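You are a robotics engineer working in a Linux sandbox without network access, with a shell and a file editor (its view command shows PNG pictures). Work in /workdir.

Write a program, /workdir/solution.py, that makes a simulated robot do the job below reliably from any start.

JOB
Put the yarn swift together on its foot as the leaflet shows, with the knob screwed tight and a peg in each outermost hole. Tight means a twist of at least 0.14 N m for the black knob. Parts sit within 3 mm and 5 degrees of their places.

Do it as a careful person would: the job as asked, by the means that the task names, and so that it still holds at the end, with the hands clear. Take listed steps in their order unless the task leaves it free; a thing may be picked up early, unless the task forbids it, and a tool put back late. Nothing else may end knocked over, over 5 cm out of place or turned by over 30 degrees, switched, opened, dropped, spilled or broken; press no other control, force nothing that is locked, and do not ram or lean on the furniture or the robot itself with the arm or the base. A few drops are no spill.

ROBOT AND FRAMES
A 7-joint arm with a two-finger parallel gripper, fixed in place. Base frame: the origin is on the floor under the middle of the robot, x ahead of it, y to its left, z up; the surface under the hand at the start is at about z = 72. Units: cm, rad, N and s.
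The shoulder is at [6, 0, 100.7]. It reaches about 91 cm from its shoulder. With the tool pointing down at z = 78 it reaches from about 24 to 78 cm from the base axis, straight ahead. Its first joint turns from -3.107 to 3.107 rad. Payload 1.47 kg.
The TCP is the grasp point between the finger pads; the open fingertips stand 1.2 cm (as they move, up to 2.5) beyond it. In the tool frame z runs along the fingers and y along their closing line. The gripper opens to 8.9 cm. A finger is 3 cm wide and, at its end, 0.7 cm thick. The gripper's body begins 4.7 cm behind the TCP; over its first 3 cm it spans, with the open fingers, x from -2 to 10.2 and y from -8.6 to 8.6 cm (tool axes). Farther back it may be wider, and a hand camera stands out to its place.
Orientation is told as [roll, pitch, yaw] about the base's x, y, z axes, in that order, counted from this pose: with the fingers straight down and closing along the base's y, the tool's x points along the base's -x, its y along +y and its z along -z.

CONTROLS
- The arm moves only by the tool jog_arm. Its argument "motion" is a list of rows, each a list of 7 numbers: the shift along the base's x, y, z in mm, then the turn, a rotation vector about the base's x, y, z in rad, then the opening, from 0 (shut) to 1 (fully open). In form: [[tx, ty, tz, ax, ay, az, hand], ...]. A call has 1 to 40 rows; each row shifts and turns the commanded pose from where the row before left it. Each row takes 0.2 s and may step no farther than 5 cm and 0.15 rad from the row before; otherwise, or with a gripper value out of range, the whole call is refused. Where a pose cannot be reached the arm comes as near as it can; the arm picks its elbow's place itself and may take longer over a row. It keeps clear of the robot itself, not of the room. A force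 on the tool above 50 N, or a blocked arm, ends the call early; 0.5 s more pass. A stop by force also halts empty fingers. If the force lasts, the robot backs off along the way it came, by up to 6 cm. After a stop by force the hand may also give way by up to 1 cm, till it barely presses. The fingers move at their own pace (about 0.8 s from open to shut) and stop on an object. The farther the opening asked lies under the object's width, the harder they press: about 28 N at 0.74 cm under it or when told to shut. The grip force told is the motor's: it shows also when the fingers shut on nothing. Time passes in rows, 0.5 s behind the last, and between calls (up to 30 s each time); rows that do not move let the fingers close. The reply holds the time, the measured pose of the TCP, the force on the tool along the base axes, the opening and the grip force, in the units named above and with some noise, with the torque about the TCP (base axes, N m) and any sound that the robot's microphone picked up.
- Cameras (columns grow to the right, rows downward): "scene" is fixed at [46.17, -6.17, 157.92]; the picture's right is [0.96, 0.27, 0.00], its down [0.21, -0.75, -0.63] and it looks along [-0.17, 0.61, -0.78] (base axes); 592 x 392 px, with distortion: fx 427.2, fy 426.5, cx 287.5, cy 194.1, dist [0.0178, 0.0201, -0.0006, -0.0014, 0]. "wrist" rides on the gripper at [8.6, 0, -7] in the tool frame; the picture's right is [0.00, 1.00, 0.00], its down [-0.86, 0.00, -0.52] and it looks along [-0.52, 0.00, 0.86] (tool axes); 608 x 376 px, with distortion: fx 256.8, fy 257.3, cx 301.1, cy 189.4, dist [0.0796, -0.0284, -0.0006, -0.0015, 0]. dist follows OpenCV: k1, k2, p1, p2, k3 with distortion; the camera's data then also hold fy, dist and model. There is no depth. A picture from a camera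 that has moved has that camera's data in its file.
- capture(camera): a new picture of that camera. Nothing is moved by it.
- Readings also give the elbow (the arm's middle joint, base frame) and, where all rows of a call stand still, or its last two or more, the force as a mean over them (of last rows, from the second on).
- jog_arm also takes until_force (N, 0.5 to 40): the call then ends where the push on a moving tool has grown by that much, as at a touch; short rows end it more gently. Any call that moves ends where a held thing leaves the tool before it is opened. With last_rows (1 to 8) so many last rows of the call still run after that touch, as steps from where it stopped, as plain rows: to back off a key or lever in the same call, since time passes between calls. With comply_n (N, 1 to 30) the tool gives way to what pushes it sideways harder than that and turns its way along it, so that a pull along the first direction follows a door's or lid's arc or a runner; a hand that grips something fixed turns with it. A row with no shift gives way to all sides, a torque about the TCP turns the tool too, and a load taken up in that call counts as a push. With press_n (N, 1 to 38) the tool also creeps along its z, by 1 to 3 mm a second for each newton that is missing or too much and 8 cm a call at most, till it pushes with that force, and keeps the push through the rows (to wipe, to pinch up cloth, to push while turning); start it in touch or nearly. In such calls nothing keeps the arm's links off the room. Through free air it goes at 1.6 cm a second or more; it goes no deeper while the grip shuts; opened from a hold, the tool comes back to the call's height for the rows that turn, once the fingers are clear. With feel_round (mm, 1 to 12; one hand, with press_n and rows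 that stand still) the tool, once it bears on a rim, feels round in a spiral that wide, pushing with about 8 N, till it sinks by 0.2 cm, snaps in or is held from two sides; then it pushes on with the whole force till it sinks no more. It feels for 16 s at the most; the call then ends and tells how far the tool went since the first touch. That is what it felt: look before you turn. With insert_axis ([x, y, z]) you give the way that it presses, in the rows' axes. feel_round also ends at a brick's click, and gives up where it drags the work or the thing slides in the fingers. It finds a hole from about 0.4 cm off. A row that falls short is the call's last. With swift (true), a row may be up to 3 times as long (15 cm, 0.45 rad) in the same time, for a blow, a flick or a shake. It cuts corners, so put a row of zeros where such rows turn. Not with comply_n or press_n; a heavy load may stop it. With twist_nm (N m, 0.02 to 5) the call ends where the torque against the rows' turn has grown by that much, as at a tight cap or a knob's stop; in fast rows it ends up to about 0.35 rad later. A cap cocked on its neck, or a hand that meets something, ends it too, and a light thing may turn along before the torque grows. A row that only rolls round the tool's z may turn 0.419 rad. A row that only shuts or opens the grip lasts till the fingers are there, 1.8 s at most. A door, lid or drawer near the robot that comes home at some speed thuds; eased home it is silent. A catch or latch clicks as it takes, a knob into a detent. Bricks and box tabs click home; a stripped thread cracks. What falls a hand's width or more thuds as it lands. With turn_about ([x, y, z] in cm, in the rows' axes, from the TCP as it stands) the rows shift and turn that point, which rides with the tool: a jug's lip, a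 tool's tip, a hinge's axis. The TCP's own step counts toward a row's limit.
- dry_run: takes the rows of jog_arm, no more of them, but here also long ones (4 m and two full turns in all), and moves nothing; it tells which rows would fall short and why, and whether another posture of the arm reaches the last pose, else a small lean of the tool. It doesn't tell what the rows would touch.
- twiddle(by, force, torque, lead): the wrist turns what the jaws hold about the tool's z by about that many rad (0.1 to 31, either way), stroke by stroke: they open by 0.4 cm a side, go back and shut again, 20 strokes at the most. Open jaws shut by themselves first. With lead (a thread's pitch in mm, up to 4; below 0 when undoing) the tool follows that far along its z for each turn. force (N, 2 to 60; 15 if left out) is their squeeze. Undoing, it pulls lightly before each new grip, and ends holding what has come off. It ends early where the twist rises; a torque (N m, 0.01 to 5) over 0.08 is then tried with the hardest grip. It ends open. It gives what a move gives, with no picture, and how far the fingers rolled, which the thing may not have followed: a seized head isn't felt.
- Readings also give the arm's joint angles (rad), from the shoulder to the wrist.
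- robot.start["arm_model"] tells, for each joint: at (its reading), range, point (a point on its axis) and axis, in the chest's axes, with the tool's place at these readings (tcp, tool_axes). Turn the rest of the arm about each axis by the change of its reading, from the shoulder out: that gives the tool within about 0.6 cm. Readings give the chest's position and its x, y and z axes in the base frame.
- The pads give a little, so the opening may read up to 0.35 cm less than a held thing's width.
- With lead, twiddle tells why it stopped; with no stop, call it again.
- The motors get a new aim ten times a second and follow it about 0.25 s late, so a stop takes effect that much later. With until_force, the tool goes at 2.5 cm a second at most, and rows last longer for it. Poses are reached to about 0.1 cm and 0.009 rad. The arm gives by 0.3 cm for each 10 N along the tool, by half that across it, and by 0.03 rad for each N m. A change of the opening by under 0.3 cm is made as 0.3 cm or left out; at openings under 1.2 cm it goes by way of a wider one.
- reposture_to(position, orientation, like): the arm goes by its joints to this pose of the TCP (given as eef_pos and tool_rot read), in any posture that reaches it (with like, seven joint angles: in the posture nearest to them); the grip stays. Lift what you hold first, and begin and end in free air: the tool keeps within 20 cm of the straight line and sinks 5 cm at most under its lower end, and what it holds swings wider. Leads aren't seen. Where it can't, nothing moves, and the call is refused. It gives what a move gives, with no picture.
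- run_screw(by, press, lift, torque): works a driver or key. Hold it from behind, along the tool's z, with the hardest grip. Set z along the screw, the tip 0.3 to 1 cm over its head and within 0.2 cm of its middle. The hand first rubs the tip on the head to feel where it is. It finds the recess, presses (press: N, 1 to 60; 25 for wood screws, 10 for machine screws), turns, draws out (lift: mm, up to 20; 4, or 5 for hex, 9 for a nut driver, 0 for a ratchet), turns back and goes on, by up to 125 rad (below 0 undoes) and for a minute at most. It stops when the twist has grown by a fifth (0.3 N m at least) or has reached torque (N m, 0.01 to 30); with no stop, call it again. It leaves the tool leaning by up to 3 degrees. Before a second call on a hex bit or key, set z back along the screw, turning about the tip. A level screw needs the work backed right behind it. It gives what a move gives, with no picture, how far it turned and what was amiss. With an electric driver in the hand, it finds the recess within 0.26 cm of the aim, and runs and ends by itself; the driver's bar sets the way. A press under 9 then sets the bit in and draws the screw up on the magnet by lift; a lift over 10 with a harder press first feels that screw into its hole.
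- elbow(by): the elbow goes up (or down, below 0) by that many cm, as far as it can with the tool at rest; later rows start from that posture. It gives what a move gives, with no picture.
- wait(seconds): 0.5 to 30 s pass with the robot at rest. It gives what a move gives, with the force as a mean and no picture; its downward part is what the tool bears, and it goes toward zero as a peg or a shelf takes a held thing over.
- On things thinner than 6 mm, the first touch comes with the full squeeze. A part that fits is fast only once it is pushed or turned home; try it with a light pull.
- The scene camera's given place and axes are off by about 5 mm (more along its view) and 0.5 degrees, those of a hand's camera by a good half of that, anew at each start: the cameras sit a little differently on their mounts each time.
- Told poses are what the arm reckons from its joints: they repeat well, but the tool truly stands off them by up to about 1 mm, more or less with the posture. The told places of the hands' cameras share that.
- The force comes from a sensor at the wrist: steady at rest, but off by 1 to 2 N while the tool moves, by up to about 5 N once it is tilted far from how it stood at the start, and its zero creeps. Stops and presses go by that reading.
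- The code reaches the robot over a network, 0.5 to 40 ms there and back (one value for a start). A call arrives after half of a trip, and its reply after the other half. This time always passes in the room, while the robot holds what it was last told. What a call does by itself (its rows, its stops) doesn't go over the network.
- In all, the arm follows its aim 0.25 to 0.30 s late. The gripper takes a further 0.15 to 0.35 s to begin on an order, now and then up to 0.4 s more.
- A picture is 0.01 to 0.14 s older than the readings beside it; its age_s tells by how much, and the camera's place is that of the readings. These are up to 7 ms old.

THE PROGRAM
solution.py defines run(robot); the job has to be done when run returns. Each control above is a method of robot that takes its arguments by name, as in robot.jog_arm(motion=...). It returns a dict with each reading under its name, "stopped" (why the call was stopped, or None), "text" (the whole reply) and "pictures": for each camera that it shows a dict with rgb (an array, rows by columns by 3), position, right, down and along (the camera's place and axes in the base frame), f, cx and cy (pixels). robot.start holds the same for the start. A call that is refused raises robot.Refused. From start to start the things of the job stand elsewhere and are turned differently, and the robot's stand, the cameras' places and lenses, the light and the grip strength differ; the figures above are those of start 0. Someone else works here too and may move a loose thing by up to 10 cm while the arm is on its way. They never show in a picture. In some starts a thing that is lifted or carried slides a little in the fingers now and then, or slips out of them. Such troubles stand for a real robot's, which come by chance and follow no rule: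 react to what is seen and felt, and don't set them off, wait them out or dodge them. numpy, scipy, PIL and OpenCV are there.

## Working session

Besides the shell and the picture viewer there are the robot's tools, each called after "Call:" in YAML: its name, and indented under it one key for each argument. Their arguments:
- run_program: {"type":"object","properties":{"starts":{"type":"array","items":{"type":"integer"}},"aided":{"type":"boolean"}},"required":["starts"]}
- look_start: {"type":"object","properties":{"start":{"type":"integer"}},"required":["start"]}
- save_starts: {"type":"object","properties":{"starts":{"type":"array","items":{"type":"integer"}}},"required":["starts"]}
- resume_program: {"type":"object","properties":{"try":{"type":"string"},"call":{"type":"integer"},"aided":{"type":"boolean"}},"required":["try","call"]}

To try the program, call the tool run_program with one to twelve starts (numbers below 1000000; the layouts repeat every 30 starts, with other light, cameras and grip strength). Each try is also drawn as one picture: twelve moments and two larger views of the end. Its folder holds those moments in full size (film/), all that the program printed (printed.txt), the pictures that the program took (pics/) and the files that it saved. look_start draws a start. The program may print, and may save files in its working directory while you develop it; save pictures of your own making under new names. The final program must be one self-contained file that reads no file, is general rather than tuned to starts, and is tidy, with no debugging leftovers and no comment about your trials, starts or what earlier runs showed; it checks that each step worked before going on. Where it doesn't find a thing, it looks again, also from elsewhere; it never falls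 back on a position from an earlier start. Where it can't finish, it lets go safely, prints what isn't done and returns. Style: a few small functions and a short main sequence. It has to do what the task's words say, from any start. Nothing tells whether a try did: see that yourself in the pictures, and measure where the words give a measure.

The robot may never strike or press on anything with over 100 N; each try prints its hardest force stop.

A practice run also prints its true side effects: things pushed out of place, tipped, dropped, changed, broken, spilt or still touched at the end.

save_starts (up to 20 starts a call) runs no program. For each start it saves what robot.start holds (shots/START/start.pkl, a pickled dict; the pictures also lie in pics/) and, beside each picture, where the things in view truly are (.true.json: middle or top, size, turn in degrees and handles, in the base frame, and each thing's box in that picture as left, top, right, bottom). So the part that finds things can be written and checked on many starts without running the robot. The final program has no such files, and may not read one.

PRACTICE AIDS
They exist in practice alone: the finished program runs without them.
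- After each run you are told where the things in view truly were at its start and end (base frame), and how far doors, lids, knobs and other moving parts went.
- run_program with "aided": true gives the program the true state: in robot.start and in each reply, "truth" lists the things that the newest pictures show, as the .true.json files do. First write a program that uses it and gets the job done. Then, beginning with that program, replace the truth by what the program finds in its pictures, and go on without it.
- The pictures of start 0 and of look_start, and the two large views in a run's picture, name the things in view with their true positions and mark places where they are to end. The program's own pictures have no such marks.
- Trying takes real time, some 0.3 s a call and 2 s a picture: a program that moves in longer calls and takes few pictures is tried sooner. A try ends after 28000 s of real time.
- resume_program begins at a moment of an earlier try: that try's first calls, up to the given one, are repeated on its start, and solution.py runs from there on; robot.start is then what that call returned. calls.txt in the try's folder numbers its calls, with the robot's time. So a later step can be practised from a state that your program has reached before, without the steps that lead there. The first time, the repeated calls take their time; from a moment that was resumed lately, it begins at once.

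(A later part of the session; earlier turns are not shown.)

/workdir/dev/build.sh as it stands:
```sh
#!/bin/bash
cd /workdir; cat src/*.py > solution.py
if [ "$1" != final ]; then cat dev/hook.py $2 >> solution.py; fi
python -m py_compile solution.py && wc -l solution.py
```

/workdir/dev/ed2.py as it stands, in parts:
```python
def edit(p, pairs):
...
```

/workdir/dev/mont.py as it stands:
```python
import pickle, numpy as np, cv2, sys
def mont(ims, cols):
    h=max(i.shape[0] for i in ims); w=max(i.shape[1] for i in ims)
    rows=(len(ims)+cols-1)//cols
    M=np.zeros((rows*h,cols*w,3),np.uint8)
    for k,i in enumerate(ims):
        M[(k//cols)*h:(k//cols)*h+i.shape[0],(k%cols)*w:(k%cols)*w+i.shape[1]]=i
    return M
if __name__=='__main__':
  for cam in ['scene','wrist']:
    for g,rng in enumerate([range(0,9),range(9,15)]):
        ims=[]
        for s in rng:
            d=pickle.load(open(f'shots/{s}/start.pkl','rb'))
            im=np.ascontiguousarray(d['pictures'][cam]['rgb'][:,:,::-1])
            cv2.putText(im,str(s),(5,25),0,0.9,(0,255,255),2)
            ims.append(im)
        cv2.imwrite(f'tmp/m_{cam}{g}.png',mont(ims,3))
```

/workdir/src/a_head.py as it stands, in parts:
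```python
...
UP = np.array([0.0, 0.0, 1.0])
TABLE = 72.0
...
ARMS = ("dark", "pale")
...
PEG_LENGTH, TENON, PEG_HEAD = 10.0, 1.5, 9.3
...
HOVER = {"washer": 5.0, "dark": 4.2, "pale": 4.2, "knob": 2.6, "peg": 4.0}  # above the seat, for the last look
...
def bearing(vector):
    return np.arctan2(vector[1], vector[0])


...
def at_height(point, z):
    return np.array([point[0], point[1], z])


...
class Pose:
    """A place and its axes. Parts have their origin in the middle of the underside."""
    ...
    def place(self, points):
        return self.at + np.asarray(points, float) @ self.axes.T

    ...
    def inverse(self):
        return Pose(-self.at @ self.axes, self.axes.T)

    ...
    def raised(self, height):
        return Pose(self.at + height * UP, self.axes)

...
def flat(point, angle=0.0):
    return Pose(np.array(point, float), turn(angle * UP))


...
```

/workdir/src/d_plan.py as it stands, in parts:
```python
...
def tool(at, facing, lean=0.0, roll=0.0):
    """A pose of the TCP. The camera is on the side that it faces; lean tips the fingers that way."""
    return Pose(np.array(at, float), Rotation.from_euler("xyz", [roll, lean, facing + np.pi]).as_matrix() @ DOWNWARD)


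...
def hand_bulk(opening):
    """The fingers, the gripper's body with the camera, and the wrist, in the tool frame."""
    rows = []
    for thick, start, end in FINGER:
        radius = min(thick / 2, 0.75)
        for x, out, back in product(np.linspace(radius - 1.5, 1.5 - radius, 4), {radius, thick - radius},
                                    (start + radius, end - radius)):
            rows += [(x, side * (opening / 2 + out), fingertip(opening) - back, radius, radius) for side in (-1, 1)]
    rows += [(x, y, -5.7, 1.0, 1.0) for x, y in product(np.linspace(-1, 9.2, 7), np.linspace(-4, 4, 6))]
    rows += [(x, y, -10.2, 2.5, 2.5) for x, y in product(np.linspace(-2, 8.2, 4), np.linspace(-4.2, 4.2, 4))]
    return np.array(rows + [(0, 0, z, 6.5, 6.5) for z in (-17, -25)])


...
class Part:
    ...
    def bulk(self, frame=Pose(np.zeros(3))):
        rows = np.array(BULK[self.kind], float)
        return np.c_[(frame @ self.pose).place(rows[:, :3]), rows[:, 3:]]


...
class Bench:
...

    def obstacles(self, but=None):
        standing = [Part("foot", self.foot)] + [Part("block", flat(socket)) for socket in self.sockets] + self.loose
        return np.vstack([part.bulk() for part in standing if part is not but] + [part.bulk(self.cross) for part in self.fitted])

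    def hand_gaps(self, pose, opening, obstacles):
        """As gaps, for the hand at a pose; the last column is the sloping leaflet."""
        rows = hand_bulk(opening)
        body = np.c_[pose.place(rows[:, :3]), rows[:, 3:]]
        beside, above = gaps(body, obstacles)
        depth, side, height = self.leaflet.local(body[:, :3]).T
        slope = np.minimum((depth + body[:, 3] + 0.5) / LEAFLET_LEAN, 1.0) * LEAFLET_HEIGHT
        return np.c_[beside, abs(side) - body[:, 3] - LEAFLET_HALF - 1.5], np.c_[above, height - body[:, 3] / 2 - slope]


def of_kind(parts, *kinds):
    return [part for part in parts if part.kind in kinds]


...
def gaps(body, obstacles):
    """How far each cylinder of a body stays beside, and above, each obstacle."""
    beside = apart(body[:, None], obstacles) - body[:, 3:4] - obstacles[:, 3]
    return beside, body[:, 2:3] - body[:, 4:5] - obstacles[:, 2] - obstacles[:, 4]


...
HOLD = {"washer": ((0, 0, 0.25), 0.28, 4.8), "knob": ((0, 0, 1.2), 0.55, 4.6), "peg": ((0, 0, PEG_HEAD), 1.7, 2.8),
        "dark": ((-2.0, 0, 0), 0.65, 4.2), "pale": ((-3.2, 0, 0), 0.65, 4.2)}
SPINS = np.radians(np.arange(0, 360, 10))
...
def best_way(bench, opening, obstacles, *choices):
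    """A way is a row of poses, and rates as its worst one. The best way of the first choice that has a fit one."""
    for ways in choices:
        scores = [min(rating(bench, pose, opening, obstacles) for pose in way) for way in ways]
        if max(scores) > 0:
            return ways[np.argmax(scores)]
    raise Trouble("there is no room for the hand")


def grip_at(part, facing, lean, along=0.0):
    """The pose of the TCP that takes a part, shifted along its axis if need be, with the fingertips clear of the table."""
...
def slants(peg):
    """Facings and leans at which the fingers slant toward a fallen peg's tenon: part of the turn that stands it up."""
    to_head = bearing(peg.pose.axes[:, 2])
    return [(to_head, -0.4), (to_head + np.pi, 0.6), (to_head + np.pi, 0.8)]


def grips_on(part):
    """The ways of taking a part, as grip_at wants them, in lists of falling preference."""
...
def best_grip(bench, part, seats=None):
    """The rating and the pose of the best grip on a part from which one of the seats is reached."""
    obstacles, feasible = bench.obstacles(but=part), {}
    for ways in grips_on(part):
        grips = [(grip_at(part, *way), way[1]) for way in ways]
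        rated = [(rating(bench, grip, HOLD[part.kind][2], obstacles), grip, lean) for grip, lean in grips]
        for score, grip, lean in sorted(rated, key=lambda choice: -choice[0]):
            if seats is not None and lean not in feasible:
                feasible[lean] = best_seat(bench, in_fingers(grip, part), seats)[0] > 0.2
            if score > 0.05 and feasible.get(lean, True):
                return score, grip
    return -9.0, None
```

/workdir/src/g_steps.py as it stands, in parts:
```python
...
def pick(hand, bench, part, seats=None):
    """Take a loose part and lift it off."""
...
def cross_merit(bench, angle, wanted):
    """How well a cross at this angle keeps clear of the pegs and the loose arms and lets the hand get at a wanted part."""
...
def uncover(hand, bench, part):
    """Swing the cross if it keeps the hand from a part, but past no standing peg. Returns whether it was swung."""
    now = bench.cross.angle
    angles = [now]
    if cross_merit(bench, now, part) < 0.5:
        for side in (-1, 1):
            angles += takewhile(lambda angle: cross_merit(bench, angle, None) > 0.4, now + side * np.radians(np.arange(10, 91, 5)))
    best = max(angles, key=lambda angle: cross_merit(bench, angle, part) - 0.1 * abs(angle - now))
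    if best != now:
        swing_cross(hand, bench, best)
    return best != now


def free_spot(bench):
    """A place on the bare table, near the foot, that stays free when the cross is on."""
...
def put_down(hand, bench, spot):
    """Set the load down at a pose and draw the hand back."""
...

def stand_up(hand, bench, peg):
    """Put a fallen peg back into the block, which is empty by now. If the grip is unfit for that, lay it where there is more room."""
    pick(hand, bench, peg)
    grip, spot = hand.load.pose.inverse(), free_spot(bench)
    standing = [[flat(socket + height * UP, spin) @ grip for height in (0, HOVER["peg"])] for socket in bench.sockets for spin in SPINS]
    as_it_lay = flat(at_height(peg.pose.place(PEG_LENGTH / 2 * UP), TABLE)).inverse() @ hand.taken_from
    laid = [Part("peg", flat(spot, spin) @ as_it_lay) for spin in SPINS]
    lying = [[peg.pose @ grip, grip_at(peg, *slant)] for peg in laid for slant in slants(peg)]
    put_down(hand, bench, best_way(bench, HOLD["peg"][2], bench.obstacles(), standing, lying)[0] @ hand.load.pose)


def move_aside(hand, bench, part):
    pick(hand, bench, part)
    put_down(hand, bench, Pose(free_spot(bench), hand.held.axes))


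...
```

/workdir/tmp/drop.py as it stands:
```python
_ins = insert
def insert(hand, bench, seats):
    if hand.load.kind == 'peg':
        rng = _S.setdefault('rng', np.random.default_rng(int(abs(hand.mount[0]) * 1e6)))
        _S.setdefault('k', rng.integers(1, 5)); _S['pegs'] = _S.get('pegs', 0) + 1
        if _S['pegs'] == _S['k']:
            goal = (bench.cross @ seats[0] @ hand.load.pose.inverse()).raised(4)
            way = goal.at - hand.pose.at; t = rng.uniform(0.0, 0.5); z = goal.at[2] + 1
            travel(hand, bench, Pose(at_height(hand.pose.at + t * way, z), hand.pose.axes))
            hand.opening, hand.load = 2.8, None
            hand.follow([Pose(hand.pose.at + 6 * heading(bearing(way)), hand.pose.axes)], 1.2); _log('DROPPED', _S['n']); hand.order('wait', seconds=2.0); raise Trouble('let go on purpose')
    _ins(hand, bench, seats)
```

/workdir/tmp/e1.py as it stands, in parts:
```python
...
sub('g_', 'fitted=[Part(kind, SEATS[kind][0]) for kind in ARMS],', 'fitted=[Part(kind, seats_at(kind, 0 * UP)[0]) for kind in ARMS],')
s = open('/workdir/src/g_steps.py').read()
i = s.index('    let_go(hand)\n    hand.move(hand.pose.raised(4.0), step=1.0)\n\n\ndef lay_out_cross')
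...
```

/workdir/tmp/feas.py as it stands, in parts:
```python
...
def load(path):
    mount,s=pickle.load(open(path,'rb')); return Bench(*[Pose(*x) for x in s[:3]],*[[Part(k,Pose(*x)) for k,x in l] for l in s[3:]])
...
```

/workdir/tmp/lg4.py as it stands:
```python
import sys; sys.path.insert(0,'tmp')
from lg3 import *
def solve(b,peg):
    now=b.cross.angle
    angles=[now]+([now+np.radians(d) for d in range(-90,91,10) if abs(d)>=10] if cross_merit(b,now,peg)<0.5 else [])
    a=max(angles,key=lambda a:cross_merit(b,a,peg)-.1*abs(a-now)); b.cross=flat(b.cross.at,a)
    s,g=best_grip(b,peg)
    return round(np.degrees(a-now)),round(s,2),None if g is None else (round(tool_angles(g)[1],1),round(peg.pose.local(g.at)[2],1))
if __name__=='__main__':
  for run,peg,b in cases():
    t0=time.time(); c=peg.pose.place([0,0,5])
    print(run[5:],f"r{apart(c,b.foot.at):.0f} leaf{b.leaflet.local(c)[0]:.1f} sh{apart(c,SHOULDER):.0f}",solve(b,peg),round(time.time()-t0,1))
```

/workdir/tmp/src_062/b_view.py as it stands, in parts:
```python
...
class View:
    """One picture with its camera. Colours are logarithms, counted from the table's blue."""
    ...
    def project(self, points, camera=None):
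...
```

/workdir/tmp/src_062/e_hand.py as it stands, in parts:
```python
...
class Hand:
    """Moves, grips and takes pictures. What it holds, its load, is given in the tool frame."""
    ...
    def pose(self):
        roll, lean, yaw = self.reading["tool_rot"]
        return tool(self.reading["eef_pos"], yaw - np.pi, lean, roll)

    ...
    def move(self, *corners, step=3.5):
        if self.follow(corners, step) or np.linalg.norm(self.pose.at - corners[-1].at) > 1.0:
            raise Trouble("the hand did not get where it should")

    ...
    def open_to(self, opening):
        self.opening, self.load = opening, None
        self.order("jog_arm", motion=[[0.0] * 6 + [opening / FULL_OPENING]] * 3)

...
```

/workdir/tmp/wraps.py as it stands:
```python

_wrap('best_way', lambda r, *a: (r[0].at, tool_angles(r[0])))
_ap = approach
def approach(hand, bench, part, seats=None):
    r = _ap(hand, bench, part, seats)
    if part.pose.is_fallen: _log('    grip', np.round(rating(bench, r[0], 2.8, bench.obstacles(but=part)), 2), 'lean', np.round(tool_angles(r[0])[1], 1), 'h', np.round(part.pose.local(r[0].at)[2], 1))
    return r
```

View /workdir/tmp/a.png

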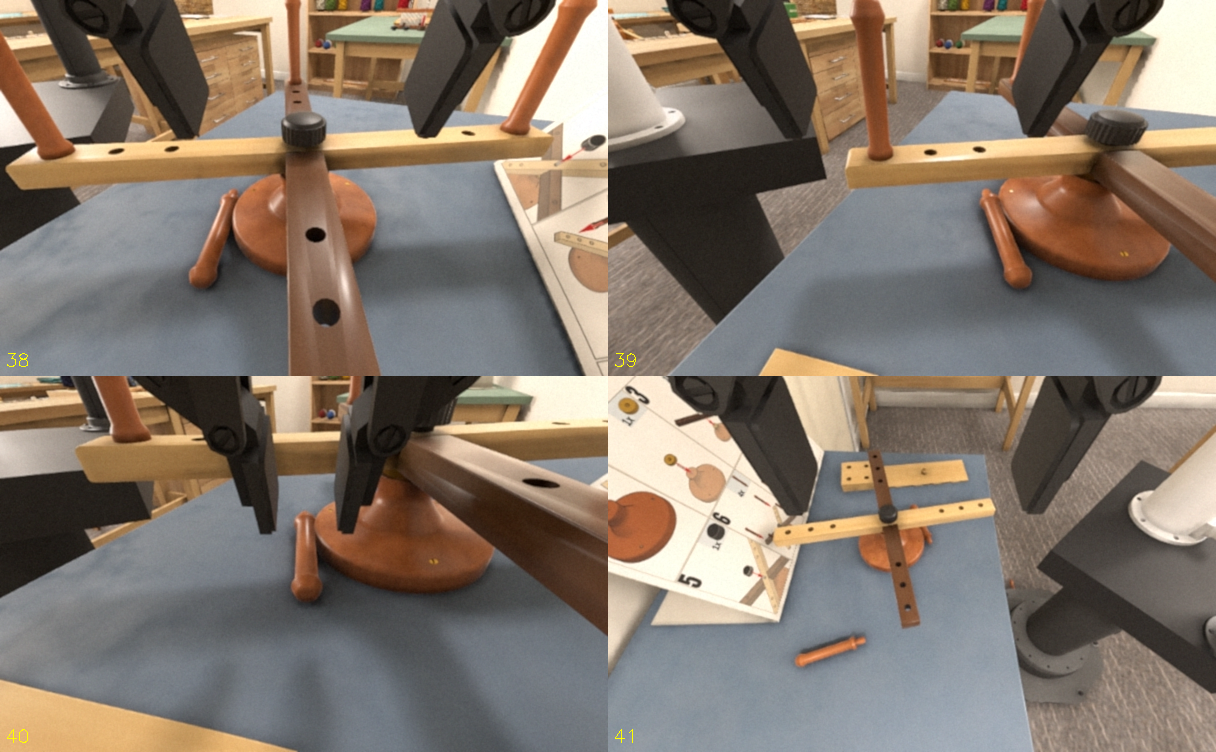

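```bash
cd /workdir && cat > tmp/x.py <<'E'
def _run(robot):
    hand = Hand(robot); out = []
    cam = View(robot.start['pictures']['scene']).camera
    at = np.array([36.0, 22.0, 118.0]); look = at - cam.at; look /= np.linalg.norm(look)
    hand.move(Pose(hand.pose.at + 12 * UP, hand.pose.axes))
    for facing, lean, op in ((bearing(look), 0.75, 8.88), (bearing(look), 0.75, 2.8), (bearing(look) - np.pi / 2, 0, 2.8)):
        hand.move(tool(at, facing, lean)); hand.open_to(op)
        p = robot.r.capture(camera='scene')['pictures']['scene']; out.append((p, hand.pose.at, hand.pose.axes, hand.width))
    _pk.dump(out, open('grip.pkl', 'wb'))
E
dev/build.sh dev tmp/x.py
```

```text
1515 solution.py
```

Call:
resume_program:
  try: "062_start156"
  call: 198
  aided: true

```text
start 156: the program crashed; ended at 589 s after 0 calls; force stops 0; side effects: none; picture: runs/068_start156/film.png
truly, at the start (base frame, cm): brass washer middle [47.7, 22.3, 73.4], turned -36.0 degrees; dark swift arm middle [25.3, 56.4, 72.9], turned -45.0 degrees; pale swift arm middle [23.8, 64.3, 72.9], turned -42.0 degrees; swift peg middle [59.2, 34.9, 77.5], turned -36.0 degrees; swift peg middle [56.1, 37.1, 77.5], turned -36.0 degrees; swift peg middle [56.9, 31.8, 77.5], turned -36.0 degrees; swift peg middle [53.9, 34.0, 77.5], turned -36.0 degrees; black knob middle [39.5, 31.2, 73.0], turned -159.0 degrees; peg board middle [50.3, 26.0, 73.0], turned -36.0 degrees
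truly, at the end (base frame, cm): dark swift arm middle [37.8, 40.7, 78.6], turned 45.0 degrees; pale swift arm middle [37.8, 40.7, 78.6], turned -45.0 degrees; swift peg middle [59.2, 34.9, 77.5], turned -36.0 degrees; swift peg middle [56.1, 37.1, 77.5], turned -36.0 degrees; swift peg middle [37.2, 33.5, 72.9], turned -113.0 degrees; swift peg middle [49.3, 52.3, 83.0], turned 89.0 degrees; black knob middle [37.8, 40.7, 80.6], turned 177.0 degrees; peg board middle [50.3, 26.0, 73.0], turned -36.0 degrees
Traceback (most recent call last):
  File "solution.py", line 1502, in run
    try: _run(_Rec(robot))
         ~~~~^^^^^^^^^^^^^
  File "solution.py", line 1509, in _run
    cam = View(robot.start['pictures']['scene']).camera
               ~~~~~~~~~~~~~~~~~~~~~~~^^^^^^^^^
KeyError: 'scene'
```

```bash
cd /workdir && sed -i "s/View(robot.start\['pictures'\]\['scene'\])/View(robot.r.capture(camera='scene')['pictures']['scene'])/" tmp/x.py && dev/build.sh dev tmp/x.py
```

```text
1515 solution.py
```

Call:
resume_program:
  try: "062_start156"
  call: 198
  aided: true

```text
start 156: the program ran to its end; ended at 607 s after 11 calls; force stops 0; side effects: none; picture: runs/069_start156/film.png
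truly, at the start (base frame, cm): brass washer middle [47.7, 22.3, 73.4], turned -36.0 degrees; dark swift arm middle [25.3, 56.4, 72.9], turned -45.0 degrees; pale swift arm middle [23.8, 64.3, 72.9], turned -42.0 degrees; swift peg middle [59.2, 34.9, 77.5], turned -36.0 degrees; swift peg middle [56.1, 37.1, 77.5], turned -36.0 degrees; swift peg middle [56.9, 31.8, 77.5], turned -36.0 degrees; swift peg middle [53.9, 34.0, 77.5], turned -36.0 degrees; black knob middle [39.5, 31.2, 73.0], turned -159.0 degrees; peg board middle [50.3, 26.0, 73.0], turned -36.0 degrees
truly, at the end (base frame, cm): dark swift arm middle [37.8, 40.7, 78.6], turned 45.0 degrees; pale swift arm middle [37.8, 40.7, 78.6], turned -45.0 degrees; swift peg middle [59.2, 34.9, 77.5], turned -36.0 degrees; swift peg middle [56.1, 37.1, 77.5], turned -36.0 degrees; swift peg middle [37.2, 33.5, 72.9], turned -113.0 degrees; swift peg middle [49.3, 52.3, 83.0], turned 89.0 degrees; black knob middle [37.8, 40.7, 80.6], turned 177.0 degrees
```

```bash
cd /workdir && cat > tmp/gr.py <<'E'
import sys; sys.path.insert(0,'dev')
from lib import *
ims=[]
for p,at,axes,w in pickle.load(open('runs/069_start156/grip.pkl','rb')):
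    v=View(p); T=Pose(at,axes); c=v.project(T.place([2,0,-8])); S=3
    x0,y0=int(c[0]-70),int(c[1]-75)
    im=cv2.warpAffine(np.ascontiguousarray(p['rgb'][:,:,::-1]),np.array([[S,0,-S*x0],[0,S,-S*y0]],float),(140*S,150*S),flags=cv2.INTER_CUBIC)
    im=cv2.convertScaleAbs(im,alpha=1.6)
    for y in range(-10,11,2):
        for z in (2,0,-2,-4,-6,-8,-10,-12):
            q=(v.project(T.place([0,y,z]) if len(ims)<2 else T.place([y,0,z]))-[x0,y0])*S
            cv2.circle(im,tuple(int(a) for a in q),1,(0,255,255) if y%4 else (0,0,255),-1)
    ims.append(im)
cv2.imwrite('tmp/a.png',np.hstack(ims))
E
python tmp/gr.py
```

```text
(no output)
```

View /workdir/tmp/a.png

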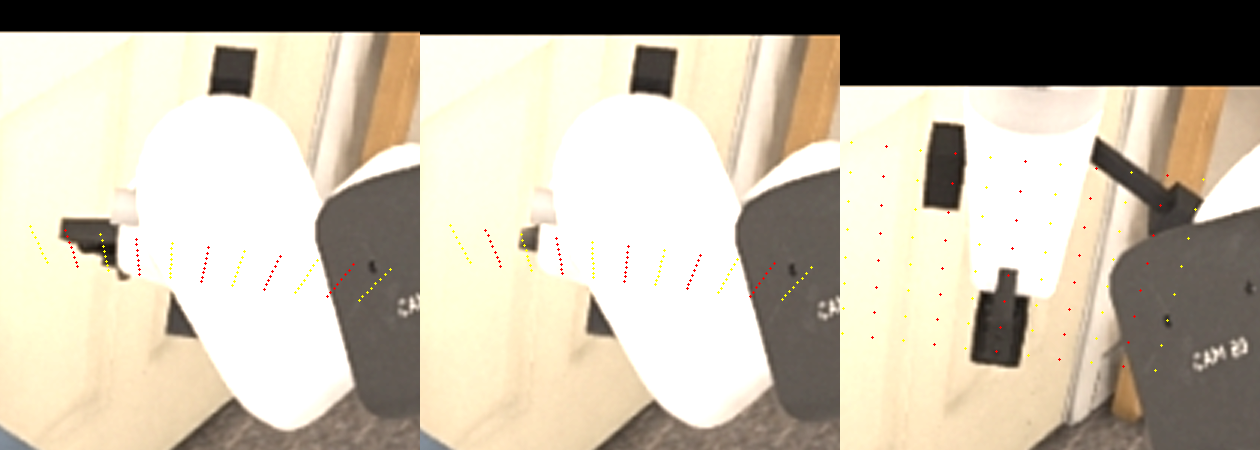

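```bash
cd /workdir
python - <<'E'
import sys
sys.path.insert(0,'dev'); from ed2 import edit
edit('src/d_plan.py', [
('''    rows += [(x, y, -5.7, 1.0, 1.0) for x, y in product(np.linspace(-1, 9.2, 7), np.linspace(-4, 4, 6))]
''','''    rows += [(0, y, z, 1.0, 1.0) for y, z in product((-5.7, 5.7), (-4.0, -5.7))]
    rows += [(x, y, -5.7, 1.0, 1.0) for x, y in product(np.linspace(-1, 9.2, 7), np.linspace(-4, 4, 6))]
'''),
('''    """The fingers, the gripper's body with the camera, and the wrist, in the tool frame."""''',
 '''    """The fingers, their knuckles, the gripper's body with the camera, and the wrist, in the tool frame."""'''),
(('    def obstacles(self, but=None):','    def hand_gaps('),'''    def obstacles(self, but=None):
        """The bulk of all things. Arms that bear pegs get a wide berth, for at a touch they toss them out."""
        standing = [Part("foot", self.foot)] + [Part("block", flat(socket)) for socket in self.sockets] + self.loose
        berth = np.array([0, 0, 0, 1.0, 1.0]) * bool(of_kind(self.fitted, "peg"))
        return np.vstack([part.bulk() for part in standing if part is not but]
                         + [part.bulk(self.cross) + berth * (part.kind in ARMS) for part in self.fitted])

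    def covers(self, part):
        """Whether something is in the way of lifting a part straight up."""
        obstacles = self.obstacles(but=part)
        overhead = obstacles[obstacles[:, 2] - obstacles[:, 4] > TABLE + 3]
        return gaps(part.bulk(), overhead)[0].min(initial=1.0) < 0

'''),
('''    obstacles, feasible = bench.obstacles(but=part), {}
    for ways in grips_on(part):
''','''    obstacles, feasible = bench.obstacles(but=part), {}
    for ways in [] if part.pose.is_fallen and bench.covers(part) else grips_on(part):
'''),
('''        if max(scores) > 0:
''','''        if max(scores, default=0) > 0:
'''),
])
edit('src/g_steps.py', [
('''    best = max(angles, key=lambda angle: cross_merit(bench, angle, part) - 0.1 * abs(angle - now))
''','''    best = max(angles, key=lambda angle: cross_merit(bench, angle, part) - 0.1 * abs(angle - now) - 0.2 * (angle != now))
'''),
(('def stand_up(','def move_aside('),'''def stand_up(hand, bench, peg):
    """Put a fallen peg back into the block. If the grip is unfit for that, lay it where there is more room."""
    pick(hand, bench, peg)
    grip, spot = hand.load.pose.inverse(), free_spot(bench)
    as_it_lay = flat(at_height(peg.pose.place(PEG_LENGTH / 2 * UP), TABLE)).inverse() @ hand.taken_from
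    stood = [Part("peg", flat(socket, spin)) for socket in bench.sockets for spin in SPINS]
    laid = [Part("peg", flat(spot, spin) @ as_it_lay) for spin in SPINS]
    standing = [[peg.pose @ grip, peg.pose.raised(HOVER["peg"]) @ grip] for peg in stood if not bench.covers(peg)]
    lying = [[peg.pose @ grip, grip_at(peg, *slant)] for peg in laid if not bench.covers(peg) for slant in slants(peg)]
    put_down(hand, bench, best_way(bench, HOLD["peg"][2], bench.obstacles(), standing, lying)[0] @ hand.load.pose)


'''),
])
E
python tmp/lg4.py | sed 's/np.float64//g'; cat tmp/feas.py | head -30
```

```text
033_start10 r20 leaf-5.6 sh71 (-20, -9.0, None) 0.1
033_start2 r16 leaf-32.3 sh42 (0, (0.82), ((0.3), (1.9))) 0.1
033_start2 r35 leaf-29.8 sh59 (0, (0.77), ((-0.4), (9.6))) 0.0
035_start35 r21 leaf-21.0 sh60 (0, (0.87), ((0.0), (9.2))) 0.0
035_start35 r17 leaf-2.7 sh78 (10, (0.48), ((0.4), (9.6))) 0.1
035_start39 r32 leaf-17.3 sh65 (0, (0.69), ((0.6), (9.7))) 0.0
035_start39 r17 leaf-10.6 sh60 (-30, (0.75), ((-0.4), (9.6))) 0.1
035_start39 r14 leaf-31.8 sh36 (-30, (0.68), ((0.3), (1.9))) 0.2
040_start38 r17 leaf-18.1 sh60 (-20, (1.14), ((0.0), (9.3))) 0.1
040_start41 r13 leaf-13.3 sh60 (30, (1.06), ((0.0), (1.7))) 0.2
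040_start60 r16 leaf-1.3 sh69 (0, -9.0, None) 0.1
040_start60 r15 leaf-5.5 sh68 (30, (0.67), ((0.2), (1.6))) 0.1
040_start60 r19 leaf-35.7 sh34 (0, (1.04), ((0.0), (9.3))) 0.1
057_start152 r13 leaf-16.0 sh58 (-40, (1.0), ((0.0), (1.7))) 0.1
062_start156 r7 leaf-23.1 sh46 (0, -9.0, None) 0.0
exec(open('/workdir/dev/lib.py').read())
from multiprocessing import Pool
def load(path):
    mount,s=pickle.load(open(path,'rb')); return Bench(*[Pose(*x) for x in s[:3]],*[[Part(k,Pose(*x)) for k,x in l] for l in s[3:]])
def job(run):
    s=f"{int(run.split('start')[1])%30:2d}"
    for kind in KIT:
        b=load(f'{run}/state_{kind}.pkl')
        for n in range(KIT[kind]):
            pt=next_hole(b) if kind=='peg' else PLACES[kind][0]; seats=seats_at(kind,pt)
            part=max(of_kind(b.loose,kind),key=lambda p:best_grip(b,p,seats)[0]); g=best_grip(b,part,seats)
            ld=in_fingers(grip_at(part,*g[1:]),part); r,seat=best_seat(b,ld,seats)
            s+=f" {kind[:2]} {g[0]:.2f}/{g[2]:.1f}/{r:.2f}"+(f"/{abs(np.degrees(wrapped(seat.angle-bearing(seat.at),np.pi))):.0f}" if kind=='peg' else '')
            b.loose.remove(part); b.fitted.append(Part(kind,seat))
    return s
runs=sorted(glob.glob('runs/051_*'))+['runs/039_start31','runs/039_start33','runs/040_start65']
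print('\n'.join(Pool(2).map(job,runs)))
```

```bash
cd /workdir && cat tmp/wraps.py tmp/drop.py > tmp/x.py && dev/build.sh dev tmp/x.py
```

```text
1536 solution.py
```

Call:
run_program:
  starts: [210,211,212,213,214,215,216,217,218,219,220,221]
  aided: true

```text
start 210: the program ran to its end; ended at 1474 s after 539 calls; force stops 0; side effects: none; picture: runs/070_start210/film.png
truly, at the start (base frame, cm): brass washer middle [39.5, 27.6, 73.4], turned -49.0 degrees; dark swift arm middle [20.6, 54.2, 72.9], turned -18.0 degrees; pale swift arm middle [19.4, 80.5, 72.9], turned -40.0 degrees; swift peg middle [53.5, 37.2, 77.5], turned -49.0 degrees; swift peg middle [51.0, 40.1, 77.5], turned -49.0 degrees; swift peg middle [50.6, 34.7, 77.5], turned -49.0 degrees; swift peg middle [48.1, 37.6, 77.5], turned -49.0 degrees; black knob middle [24.1, 33.7, 73.0], turned 82.0 degrees; peg board middle [42.9, 30.5, 73.0], turned -49.0 degrees; leaflet middle [53.8, 63.0, 85.3], turned -43.0 degrees
truly, at the end (base frame, cm): dark swift arm middle [30.7, 47.8, 78.6], turned 27.0 degrees; pale swift arm middle [30.7, 47.8, 78.6], turned -60.0 degrees; swift peg middle [38.2, 33.4, 83.0], turned -61.0 degrees; swift peg middle [23.2, 62.2, 83.0], turned -20.0 degrees; swift peg middle [16.6, 39.7, 83.0], turned 100.0 degrees; swift peg middle [44.0, 45.9, 72.9], turned 34.0 degrees; black knob middle [30.8, 47.7, 80.6], turned 58.0 degrees; peg board middle [42.9, 30.5, 73.0], turned -49.0 degrees; leaflet middle [53.8, 63.0, 85.3], turned -43.0 degrees; light switch rocker middle [67.6, 64.7, 119.3], turned to 7.0 degrees (shut -7.0, open 7.0)
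truly, parts that move: light switch rocker turns from -7 (shut) to 7 (open) degrees: 7 at the start, 7 to 7 on the way, 7 at the end
let go on purpose; looking again
there is no room for the hand; looking again
there is no room for the hand; looking again
there is no room for the hand; looking again
there is no room for the hand; looking again
there is no room for the hand; looking again
there is no room for the hand; looking again
there is no room for the hand; looking again
there is no room for the hand; looking again
there is no room for the hand; looking again
there is no room for the hand; looking again
there is no room for the hand; looking again
there is no room for the hand; looking again
there is no room for the hand; looking again
there is no room for the hand; looking again
there is no room for the hand; looking again
Not done: peg (the peg does not go into its place)

start 211: the program ran to its end; ended at 1240 s after 460 calls; force stops 0; side effects: none; picture: runs/070_start211/film.png
truly, at the start (base frame, cm): brass washer middle [50.3, 30.5, 73.4], turned -45.0 degrees; dark swift arm middle [28.9, 68.6, 72.9], turned -46.0 degrees; pale swift arm middle [27.6, 78.0, 72.9], turned -47.0 degrees; swift peg middle [63.6, 41.1, 77.5], turned -45.0 degrees; swift peg middle [60.9, 43.8, 77.5], turned -45.0 degrees; swift peg middle [60.9, 38.4, 77.5], turned -45.0 degrees; swift peg middle [58.2, 41.1, 77.5], turned -45.0 degrees; black knob middle [45.2, 42.7, 73.0], turned 135.0 degrees; peg board middle [53.4, 33.7, 73.0], turned -45.0 degrees
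truly, at the end (base frame, cm): dark swift arm middle [41.3, 51.3, 78.6], turned -95.0 degrees; pale swift arm middle [41.4, 51.3, 78.6], turned -6.0 degrees; swift peg middle [48.7, 34.6, 73.1], turned -134.0 degrees; swift peg middle [25.2, 52.7, 83.0], turned 72.0 degrees; swift peg middle [39.8, 35.2, 83.0], turned -83.0 degrees; swift peg middle [43.0, 67.5, 83.0], turned -50.0 degrees; black knob middle [41.4, 51.3, 80.6], turned 50.0 degrees; peg board middle [53.8, 33.9, 73.0], turned -45.0 degrees; leaflet middle [64.4, 67.2, 85.3], turned -45.0 degrees
let go on purpose; looking again
the fingers met something at the peg; looking again
the fingers met something at the peg; looking again
the fingers met something at the peg; looking again
the fingers met something at the peg; looking again
the fingers met something at the peg; looking again
the fingers met something at the peg; looking again
the fingers met something at the peg; looking again
the fingers met something at the peg; looking again
the fingers met something at the peg; looking again
the fingers met something at the peg; looking again
the fingers met something at the peg; looking again
the fingers met something at the peg; looking again
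the fingers met something at the peg; looking again
the fingers met something at the peg; looking again
the fingers met something at the peg; looking again
the fingers met something at the peg; looking again
Not done: peg (the peg does not go into its place)

start 212: the program ran to its end; ended at 668 s after 227 calls; force stops 0; side effects: none; picture: runs/070_start212/film.png
truly, at the start (base frame, cm): brass washer middle [48.3, 31.1, 73.4], turned -51.0 degrees; dark swift arm middle [22.7, 63.1, 72.9], turned -48.0 degrees; pale swift arm middle [19.6, 71.3, 72.9], turned -47.0 degrees; swift peg middle [62.5, 40.3, 77.5], turned -51.0 degrees; swift peg middle [60.1, 43.2, 77.5], turned -51.0 degrees; swift peg middle [59.6, 37.9, 77.5], turned -51.0 degrees; swift peg middle [57.2, 40.8, 77.5], turned -51.0 degrees; black knob middle [38.1, 60.8, 73.0], turned 179.0 degrees
truly, at the end (base frame, cm): dark swift arm middle [37.8, 47.8, 78.6], turned -67.0 degrees; pale swift arm middle [37.9, 47.8, 78.6], turned 23.0 degrees; swift peg middle [31.6, 62.7, 83.0], turned -110.0 degrees; swift peg middle [44.2, 32.8, 83.0], turned -69.0 degrees; swift peg middle [42.3, 39.6, 84.5], turned -45.0 degrees; swift peg middle [57.2, 40.8, 77.5], turned -51.0 degrees; black knob middle [37.8, 47.7, 80.6], turned -139.0 degrees; peg board middle [51.7, 33.9, 73.0], turned -51.0 degrees; leaflet middle [60.0, 63.3, 85.3], turned -42.0 degrees; light switch rocker middle [74.6, 64.7, 119.3], turned to 7.0 degrees (shut -7.0, open 7.0)
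truly, parts that move: light switch rocker turns from -7 (shut) to 7 (open) degrees: 7 at the start, 7 to 7 on the way, 7 at the end
let go on purpose; looking again
Not done: peg (not found: peg)

start 213: the program ran to its end; ended at 569 s after 181 calls; force stops 0; side effects: none; picture: runs/070_start213/film.png
truly, at the start (base frame, cm): brass washer middle [56.1, 21.0, 73.4], turned -35.0 degrees; dark swift arm middle [41.2, 59.3, 72.9], turned -46.0 degrees; pale swift arm middle [30.3, 60.2, 72.9], turned -45.0 degrees; swift peg middle [67.5, 33.6, 77.5], turned -35.0 degrees; swift peg middle [64.4, 35.9, 77.5], turned -35.0 degrees; swift peg middle [65.3, 30.6, 77.5], turned -35.0 degrees; swift peg middle [62.2, 32.8, 77.5], turned -35.0 degrees; black knob middle [33.6, 36.2, 73.0], turned -106.0 degrees
truly, at the end (base frame, cm): dark swift arm middle [48.4, 37.2, 78.6], turned -61.0 degrees; pale swift arm middle [48.5, 37.2, 78.6], turned 29.0 degrees; swift peg middle [67.5, 33.6, 77.5], turned -35.0 degrees; swift peg middle [64.4, 35.9, 77.5], turned -35.0 degrees; swift peg middle [65.3, 30.6, 77.5], turned -35.0 degrees; swift peg middle [54.1, 36.6, 76.1], turned 27.0 degrees; black knob middle [48.4, 37.1, 80.6], turned -167.0 degrees; peg board middle [58.7, 24.7, 73.0], turned -35.0 degrees; leaflet middle [72.1, 52.7, 85.3], turned -45.0 degrees
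let go on purpose; looking again
Not done: peg (not found: peg)

start 214: the program ran to its end; ended at 1059 s after 368 calls; force stops 0; side effects: none; picture: runs/070_start214/film.png
truly, at the start (base frame, cm): brass washer middle [42.9, 26.5, 73.4], turned -28.0 degrees; dark swift arm middle [27.5, 59.5, 72.9], turned -47.0 degrees; pale swift arm middle [21.4, 64.9, 72.9], turned -46.0 degrees; swift peg middle [52.4, 40.6, 77.5], turned -28.0 degrees; swift peg middle [49.1, 42.4, 77.5], turned -28.0 degrees; swift peg middle [50.7, 37.2, 77.5], turned -28.0 degrees; swift peg middle [47.3, 39.0, 77.5], turned -28.0 degrees; black knob middle [21.5, 33.9, 73.0], turned 177.0 degrees
truly, at the end (base frame, cm): dark swift arm middle [37.8, 40.6, 78.6], turned 35.0 degrees; pale swift arm middle [37.8, 40.6, 78.6], turned -53.0 degrees; swift peg middle [55.6, 46.2, 72.9], turned 50.0 degrees; swift peg middle [28.6, 54.0, 82.9], turned -31.0 degrees; swift peg middle [50.8, 50.3, 83.0], turned -10.0 degrees; swift peg middle [24.8, 31.0, 83.0], turned 48.0 degrees; black knob middle [37.8, 40.7, 80.6], turned 126.0 degrees; peg board middle [44.9, 30.5, 73.0], turned -27.0 degrees; leaflet middle [60.0, 56.5, 85.3], turned -42.0 degrees; light switch rocker middle [74.6, 57.7, 119.3], turned to 7.0 degrees (shut -7.0, open 7.0)
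truly, parts that move: light switch rocker turns from -7 (shut) to 7 (open) degrees: 7 at the start, 7 to 7 on the way, 7 at the end
let go on purpose; looking again
no room to take the peg; looking again
no room to take the peg; looking again
no room to take the peg; looking again
no room to take the peg; looking again
no room to take the peg; looking again
no room to take the peg; looking again
no room to take the peg; looking again
no room to take the peg; looking again
no room to take the peg; looking again
no room to take the peg; looking again
no room to take the peg; looking again
no room to take the peg; looking again
no room to take the peg; looking again
no room to take the peg; looking again
Not done: peg (the peg does not go into its place)

start 215: the program ran to its end; ended at 1017 s after 359 calls; force stops 0; side effects: none; picture: runs/070_start215/film.png
truly, at the start (base frame, cm): brass washer middle [50.0, 30.3, 73.4], turned -52.0 degrees; dark swift arm middle [30.5, 63.8, 72.9], turned -48.0 degrees; pale swift arm middle [29.6, 73.3, 72.9], turned -46.0 degrees; swift peg middle [64.4, 39.3, 77.5], turned -52.0 degrees; swift peg middle [62.1, 42.3, 77.5], turned -52.0 degrees; swift peg middle [61.5, 36.9, 77.5], turned -52.0 degrees; swift peg middle [59.1, 39.9, 77.5], turned -52.0 degrees; black knob middle [29.7, 52.1, 73.0], turned -130.0 degrees
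truly, at the end (base frame, cm): dark swift arm middle [44.9, 47.8, 78.6], turned 8.0 degrees; pale swift arm middle [44.9, 47.7, 78.6], turned -81.0 degrees; swift peg middle [47.2, 31.7, 83.0], turned -14.0 degrees; swift peg middle [28.9, 45.2, 83.0], turned 6.0 degrees; swift peg middle [51.7, 46.9, 72.9], turned -2.0 degrees; swift peg middle [42.6, 63.8, 83.0], turned -34.0 degrees; black knob middle [44.9, 47.7, 80.6], turned -159.0 degrees; peg board middle [53.5, 33.1, 73.0], turned -52.0 degrees; leaflet middle [67.8, 63.5, 85.3], turned -45.0 degrees; light switch rocker middle [81.7, 64.7, 119.3], turned to 7.0 degrees (shut -7.0, open 7.0)
truly, parts that move: light switch rocker turns from -7 (shut) to 7 (open) degrees: 7 at the start, 7 to 7 on the way, 7 at the end
let go on purpose; looking again
no room to take the peg; looking again
no room to take the peg; looking again
no room to take the peg; looking again
no room to take the peg; looking again
no room to take the peg; looking again
no room to take the peg; looking again
no room to take the peg; looking again
no room to take the peg; looking again
no room to take the peg; looking again
no room to take the peg; looking again
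no room to take the peg; looking again
no room to take the peg; looking again
no room to take the peg; looking again
no room to take the peg; looking again
no room to take the peg; looking again
no room to take the peg; looking again
Not done: peg (the peg does not go into its place)

start 216: the program ran to its end; ended at 1054 s after 363 calls; force stops 0; side effects: none; picture: runs/070_start216/film.png
truly, at the start (base frame, cm): brass washer middle [47.7, 22.3, 73.4], turned -36.0 degrees; dark swift arm middle [25.3, 56.4, 72.9], turned -45.0 degrees; pale swift arm middle [23.8, 64.3, 72.9], turned -42.0 degrees; swift peg middle [59.2, 34.9, 77.5], turned -36.0 degrees; swift peg middle [56.1, 37.1, 77.5], turned -36.0 degrees; swift peg middle [56.9, 31.8, 77.5], turned -36.0 degrees; swift peg middle [53.9, 34.0, 77.5], turned -36.0 degrees; black knob middle [39.5, 31.2, 73.0], turned -159.0 degrees
truly, at the end (base frame, cm): dark swift arm middle [37.8, 40.7, 78.6], turned 44.0 degrees; pale swift arm middle [37.8, 40.7, 78.6], turned -47.0 degrees; swift peg middle [26.0, 29.7, 83.0], turned 118.0 degrees; swift peg middle [49.7, 51.8, 83.0], turned 57.0 degrees; swift peg middle [37.0, 48.1, 72.9], turned -109.0 degrees; swift peg middle [48.7, 40.4, 72.9], turned -170.0 degrees; black knob middle [37.8, 40.7, 80.6], turned 179.0 degrees; peg board middle [50.3, 26.0, 73.0], turned -36.0 degrees; leaflet middle [60.3, 56.5, 85.3], turned -42.0 degrees
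let go on purpose; looking again
no room to take the peg; looking again
no room to take the peg; looking again
no room to take the peg; looking again
no room to take the peg; looking again
no room to take the peg; looking again
no room to take the peg; looking again
no room to take the peg; looking again
no room to take the peg; looking again
no room to take the peg; looking again
no room to take the peg; looking again
no room to take the peg; looking again
no room to take the peg; looking again
no room to take the peg; looking again
no room to take the peg; looking again
no room to take the peg; looking again
no room to take the peg; looking again
Not done: peg (the peg does not go into its place)

start 217: the program ran to its end; ended at 665 s after 212 calls; force stops 0; side effects: none; picture: runs/070_start217/film.png
truly, at the start (base frame, cm): brass washer middle [39.5, 20.6, 73.4], turned -54.0 degrees; dark swift arm middle [23.5, 54.1, 72.9], turned -47.0 degrees; pale swift arm middle [16.8, 62.4, 72.9], turned -47.0 degrees; swift peg middle [54.3, 29.0, 77.5], turned -54.0 degrees; swift peg middle [52.1, 32.1, 77.5], turned -54.0 degrees; swift peg middle [51.2, 26.7, 77.5], turned -54.0 degrees; swift peg middle [49.0, 29.8, 77.5], turned -54.0 degrees; black knob middle [21.3, 35.2, 73.0], turned 165.0 degrees; peg board middle [43.1, 23.3, 73.0], turned -54.0 degrees
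truly, at the end (base frame, cm): dark swift arm middle [34.3, 37.1, 78.6], turned 37.0 degrees; pale swift arm middle [34.3, 37.1, 78.6], turned -53.0 degrees; swift peg middle [54.7, 25.4, 74.0], turned 112.0 degrees; swift peg middle [47.2, 46.9, 83.0], turned 83.0 degrees; swift peg middle [52.1, 27.4, 77.5], turned -58.0 degrees; swift peg middle [49.8, 30.5, 77.5], turned -62.0 degrees; black knob middle [34.3, 37.1, 80.6], turned 108.0 degrees; peg board middle [44.2, 23.7, 73.0], turned -53.0 degrees; leaflet middle [57.3, 52.9, 85.3], turned -46.0 degrees
the peg has slid in the fingers; looking again
Not done: peg (not found: peg)

start 218: the program ran to its end; ended at 1451 s after 546 calls; force stops 0; side effects: none; picture: runs/070_start218/film.png
truly, at the start (base frame, cm): brass washer middle [50.9, 26.5, 73.4], turned -47.0 degrees; dark swift arm middle [32.3, 43.2, 72.9], turned -156.0 degrees; pale swift arm middle [22.2, 63.7, 72.9], turned -44.0 degrees; swift peg middle [64.5, 36.7, 77.5], turned -47.0 degrees; swift peg middle [61.9, 39.5, 77.5], turned -47.0 degrees; swift peg middle [61.7, 34.1, 77.5], turned -47.0 degrees; swift peg middle [59.1, 36.9, 77.5], turned -47.0 degrees; black knob middle [46.3, 18.4, 73.4], turned -5.0 degrees; peg board middle [54.2, 29.6, 73.0], turned -47.0 degrees
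truly, at the end (base frame, cm): dark swift arm middle [41.4, 44.2, 78.6], turned 23.0 degrees; pale swift arm middle [41.4, 44.3, 78.6], turned -67.0 degrees; swift peg middle [26.4, 38.1, 83.0], turned 98.0 degrees; swift peg middle [61.8, 34.1, 77.5], turned -33.0 degrees; swift peg middle [47.6, 29.3, 83.0], turned -54.0 degrees; swift peg middle [35.1, 59.2, 83.0], turned -24.0 degrees; black knob middle [41.4, 44.2, 80.6], turned 28.0 degrees; peg board middle [54.2, 29.6, 73.0], turned -47.0 degrees; leaflet middle [62.4, 59.7, 85.3], turned -48.0 degrees
a part slipped out of the fingers; looking again
let go on purpose; looking again
there is no room for the hand; looking again
there is no room for the hand; looking again
there is no room for the hand; looking again
there is no room for the hand; looking again
there is no room for the hand; looking again
there is no room for the hand; looking again
there is no room for the hand; looking again
there is no room for the hand; looking again
there is no room for the hand; looking again
there is no room for the hand; looking again
there is no room for the hand; looking again
the hand did not get where it should; looking again
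the hand did not get where it should; looking again
Not done: peg (the hand did not get where it should)

start 219: the program ran to its end; ended at 939 s after 350 calls; force stops 0; side effects: none; picture: runs/070_start219/film.png
truly, at the start (base frame, cm): brass washer middle [37.9, 22.7, 73.4], turned -52.0 degrees; dark swift arm middle [17.9, 56.6, 72.9], turned -46.0 degrees; pale swift arm middle [21.8, 71.6, 72.9], turned 125.0 degrees; swift peg middle [52.4, 31.6, 77.5], turned -52.0 degrees; swift peg middle [50.1, 34.6, 77.5], turned -52.0 degrees; swift peg middle [49.4, 29.3, 77.5], turned -52.0 degrees; swift peg middle [47.1, 32.3, 77.5], turned -52.0 degrees; black knob middle [35.2, 50.1, 73.0], turned 72.0 degrees; peg board middle [41.5, 25.5, 73.0], turned -52.0 degrees; leaflet middle [53.2, 57.3, 85.3], turned -46.0 degrees
truly, at the end (base frame, cm): dark swift arm middle [30.7, 40.7, 78.6], turned 16.0 degrees; pale swift arm middle [30.7, 40.7, 78.6], turned 108.0 degrees; swift peg middle [15.4, 35.7, 83.0], turned 27.0 degrees; swift peg middle [46.2, 45.8, 83.0], turned 82.0 degrees; swift peg middle [26.3, 56.3, 83.0], turned -116.0 degrees; swift peg middle [35.2, 25.1, 83.0], turned -77.0 degrees; black knob middle [30.8, 40.7, 80.6], turned 106.0 degrees; peg board middle [41.5, 25.5, 73.0], turned -52.0 degrees; leaflet middle [53.2, 57.3, 85.3], turned -46.0 degrees
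let go on purpose; looking again
The swift is put together.

start 220: the program ran to its end; ended at 650 s after 211 calls; force stops 0; side effects: none; picture: runs/070_start220/film.png
truly, at the start (base frame, cm): brass washer middle [58.9, 16.4, 73.4], turned -42.0 degrees; dark swift arm middle [36.4, 55.1, 72.9], turned -43.0 degrees; pale swift arm middle [29.4, 60.1, 72.9], turned -53.0 degrees; swift peg middle [71.6, 27.6, 77.5], turned -42.0 degrees; swift peg middle [68.8, 30.2, 77.5], turned -42.0 degrees; swift peg middle [69.1, 24.8, 77.5], turned -42.0 degrees; swift peg middle [66.3, 27.4, 77.5], turned -42.0 degrees; black knob middle [54.9, 44.6, 73.0], turned 6.0 degrees
truly, at the end (base frame, cm): dark swift arm middle [48.5, 37.1, 78.6], turned 15.0 degrees; pale swift arm middle [48.5, 37.1, 78.6], turned -74.0 degrees; swift peg middle [71.6, 27.6, 77.5], turned -42.0 degrees; swift peg middle [68.8, 30.2, 77.5], turned -42.0 degrees; swift peg middle [69.1, 24.8, 77.5], turned -42.0 degrees; swift peg middle [56.2, 39.4, 84.5], turned -48.0 degrees; black knob middle [48.4, 37.1, 80.6], turned 87.0 degrees; peg board middle [61.9, 19.8, 73.0], turned -42.0 degrees; leaflet middle [70.9, 53.4, 85.3], turned -47.0 degrees
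a part slipped out of the fingers; looking again
let go on purpose; looking again
Not done: peg (not found: peg)

start 221: the program ran to its end; ended at 678 s after 233 calls; force stops 0; side effects: none; picture: runs/070_start221/film.png
truly, at the start (base frame, cm): brass washer middle [39.2, 28.6, 73.4], turned -46.0 degrees; dark swift arm middle [21.6, 65.2, 72.9], turned -46.0 degrees; pale swift arm middle [18.8, 71.3, 72.9], turned -47.0 degrees; swift peg middle [52.8, 38.9, 77.5], turned -46.0 degrees; swift peg middle [50.1, 41.6, 77.5], turned -46.0 degrees; swift peg middle [50.0, 36.3, 77.5], turned -46.0 degrees; swift peg middle [47.4, 39.0, 77.5], turned -46.0 degrees; black knob middle [27.8, 58.4, 73.0], turned -156.0 degrees; peg board middle [42.5, 31.7, 73.0], turned -46.0 degrees
truly, at the end (base frame, cm): dark swift arm middle [34.3, 44.2, 78.6], turned 45.0 degrees; pale swift arm middle [34.3, 44.3, 78.6], turned -45.0 degrees; swift peg middle [51.6, 38.8, 74.8], turned -140.0 degrees; swift peg middle [51.6, 41.6, 77.6], turned -19.0 degrees; swift peg middle [45.8, 55.7, 83.0], turned -1.0 degrees; swift peg middle [22.8, 32.8, 83.0], turned 49.0 degrees; black knob middle [34.3, 44.2, 80.6], turned -151.0 degrees; peg board middle [42.5, 31.7, 73.0], turned -46.0 degrees; leaflet middle [57.1, 59.2, 85.3], turned -45.0 degrees; light switch rocker middle [71.1, 61.2, 119.3], turned to 7.0 degrees (shut -7.0, open 7.0)
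truly, parts that move: light switch rocker turns from -7 (shut) to 7 (open) degrees: 7 at the start, 7 to 7 on the way, 7 at the end
let go on purpose; looking again
Not done: peg (not found: peg)
```

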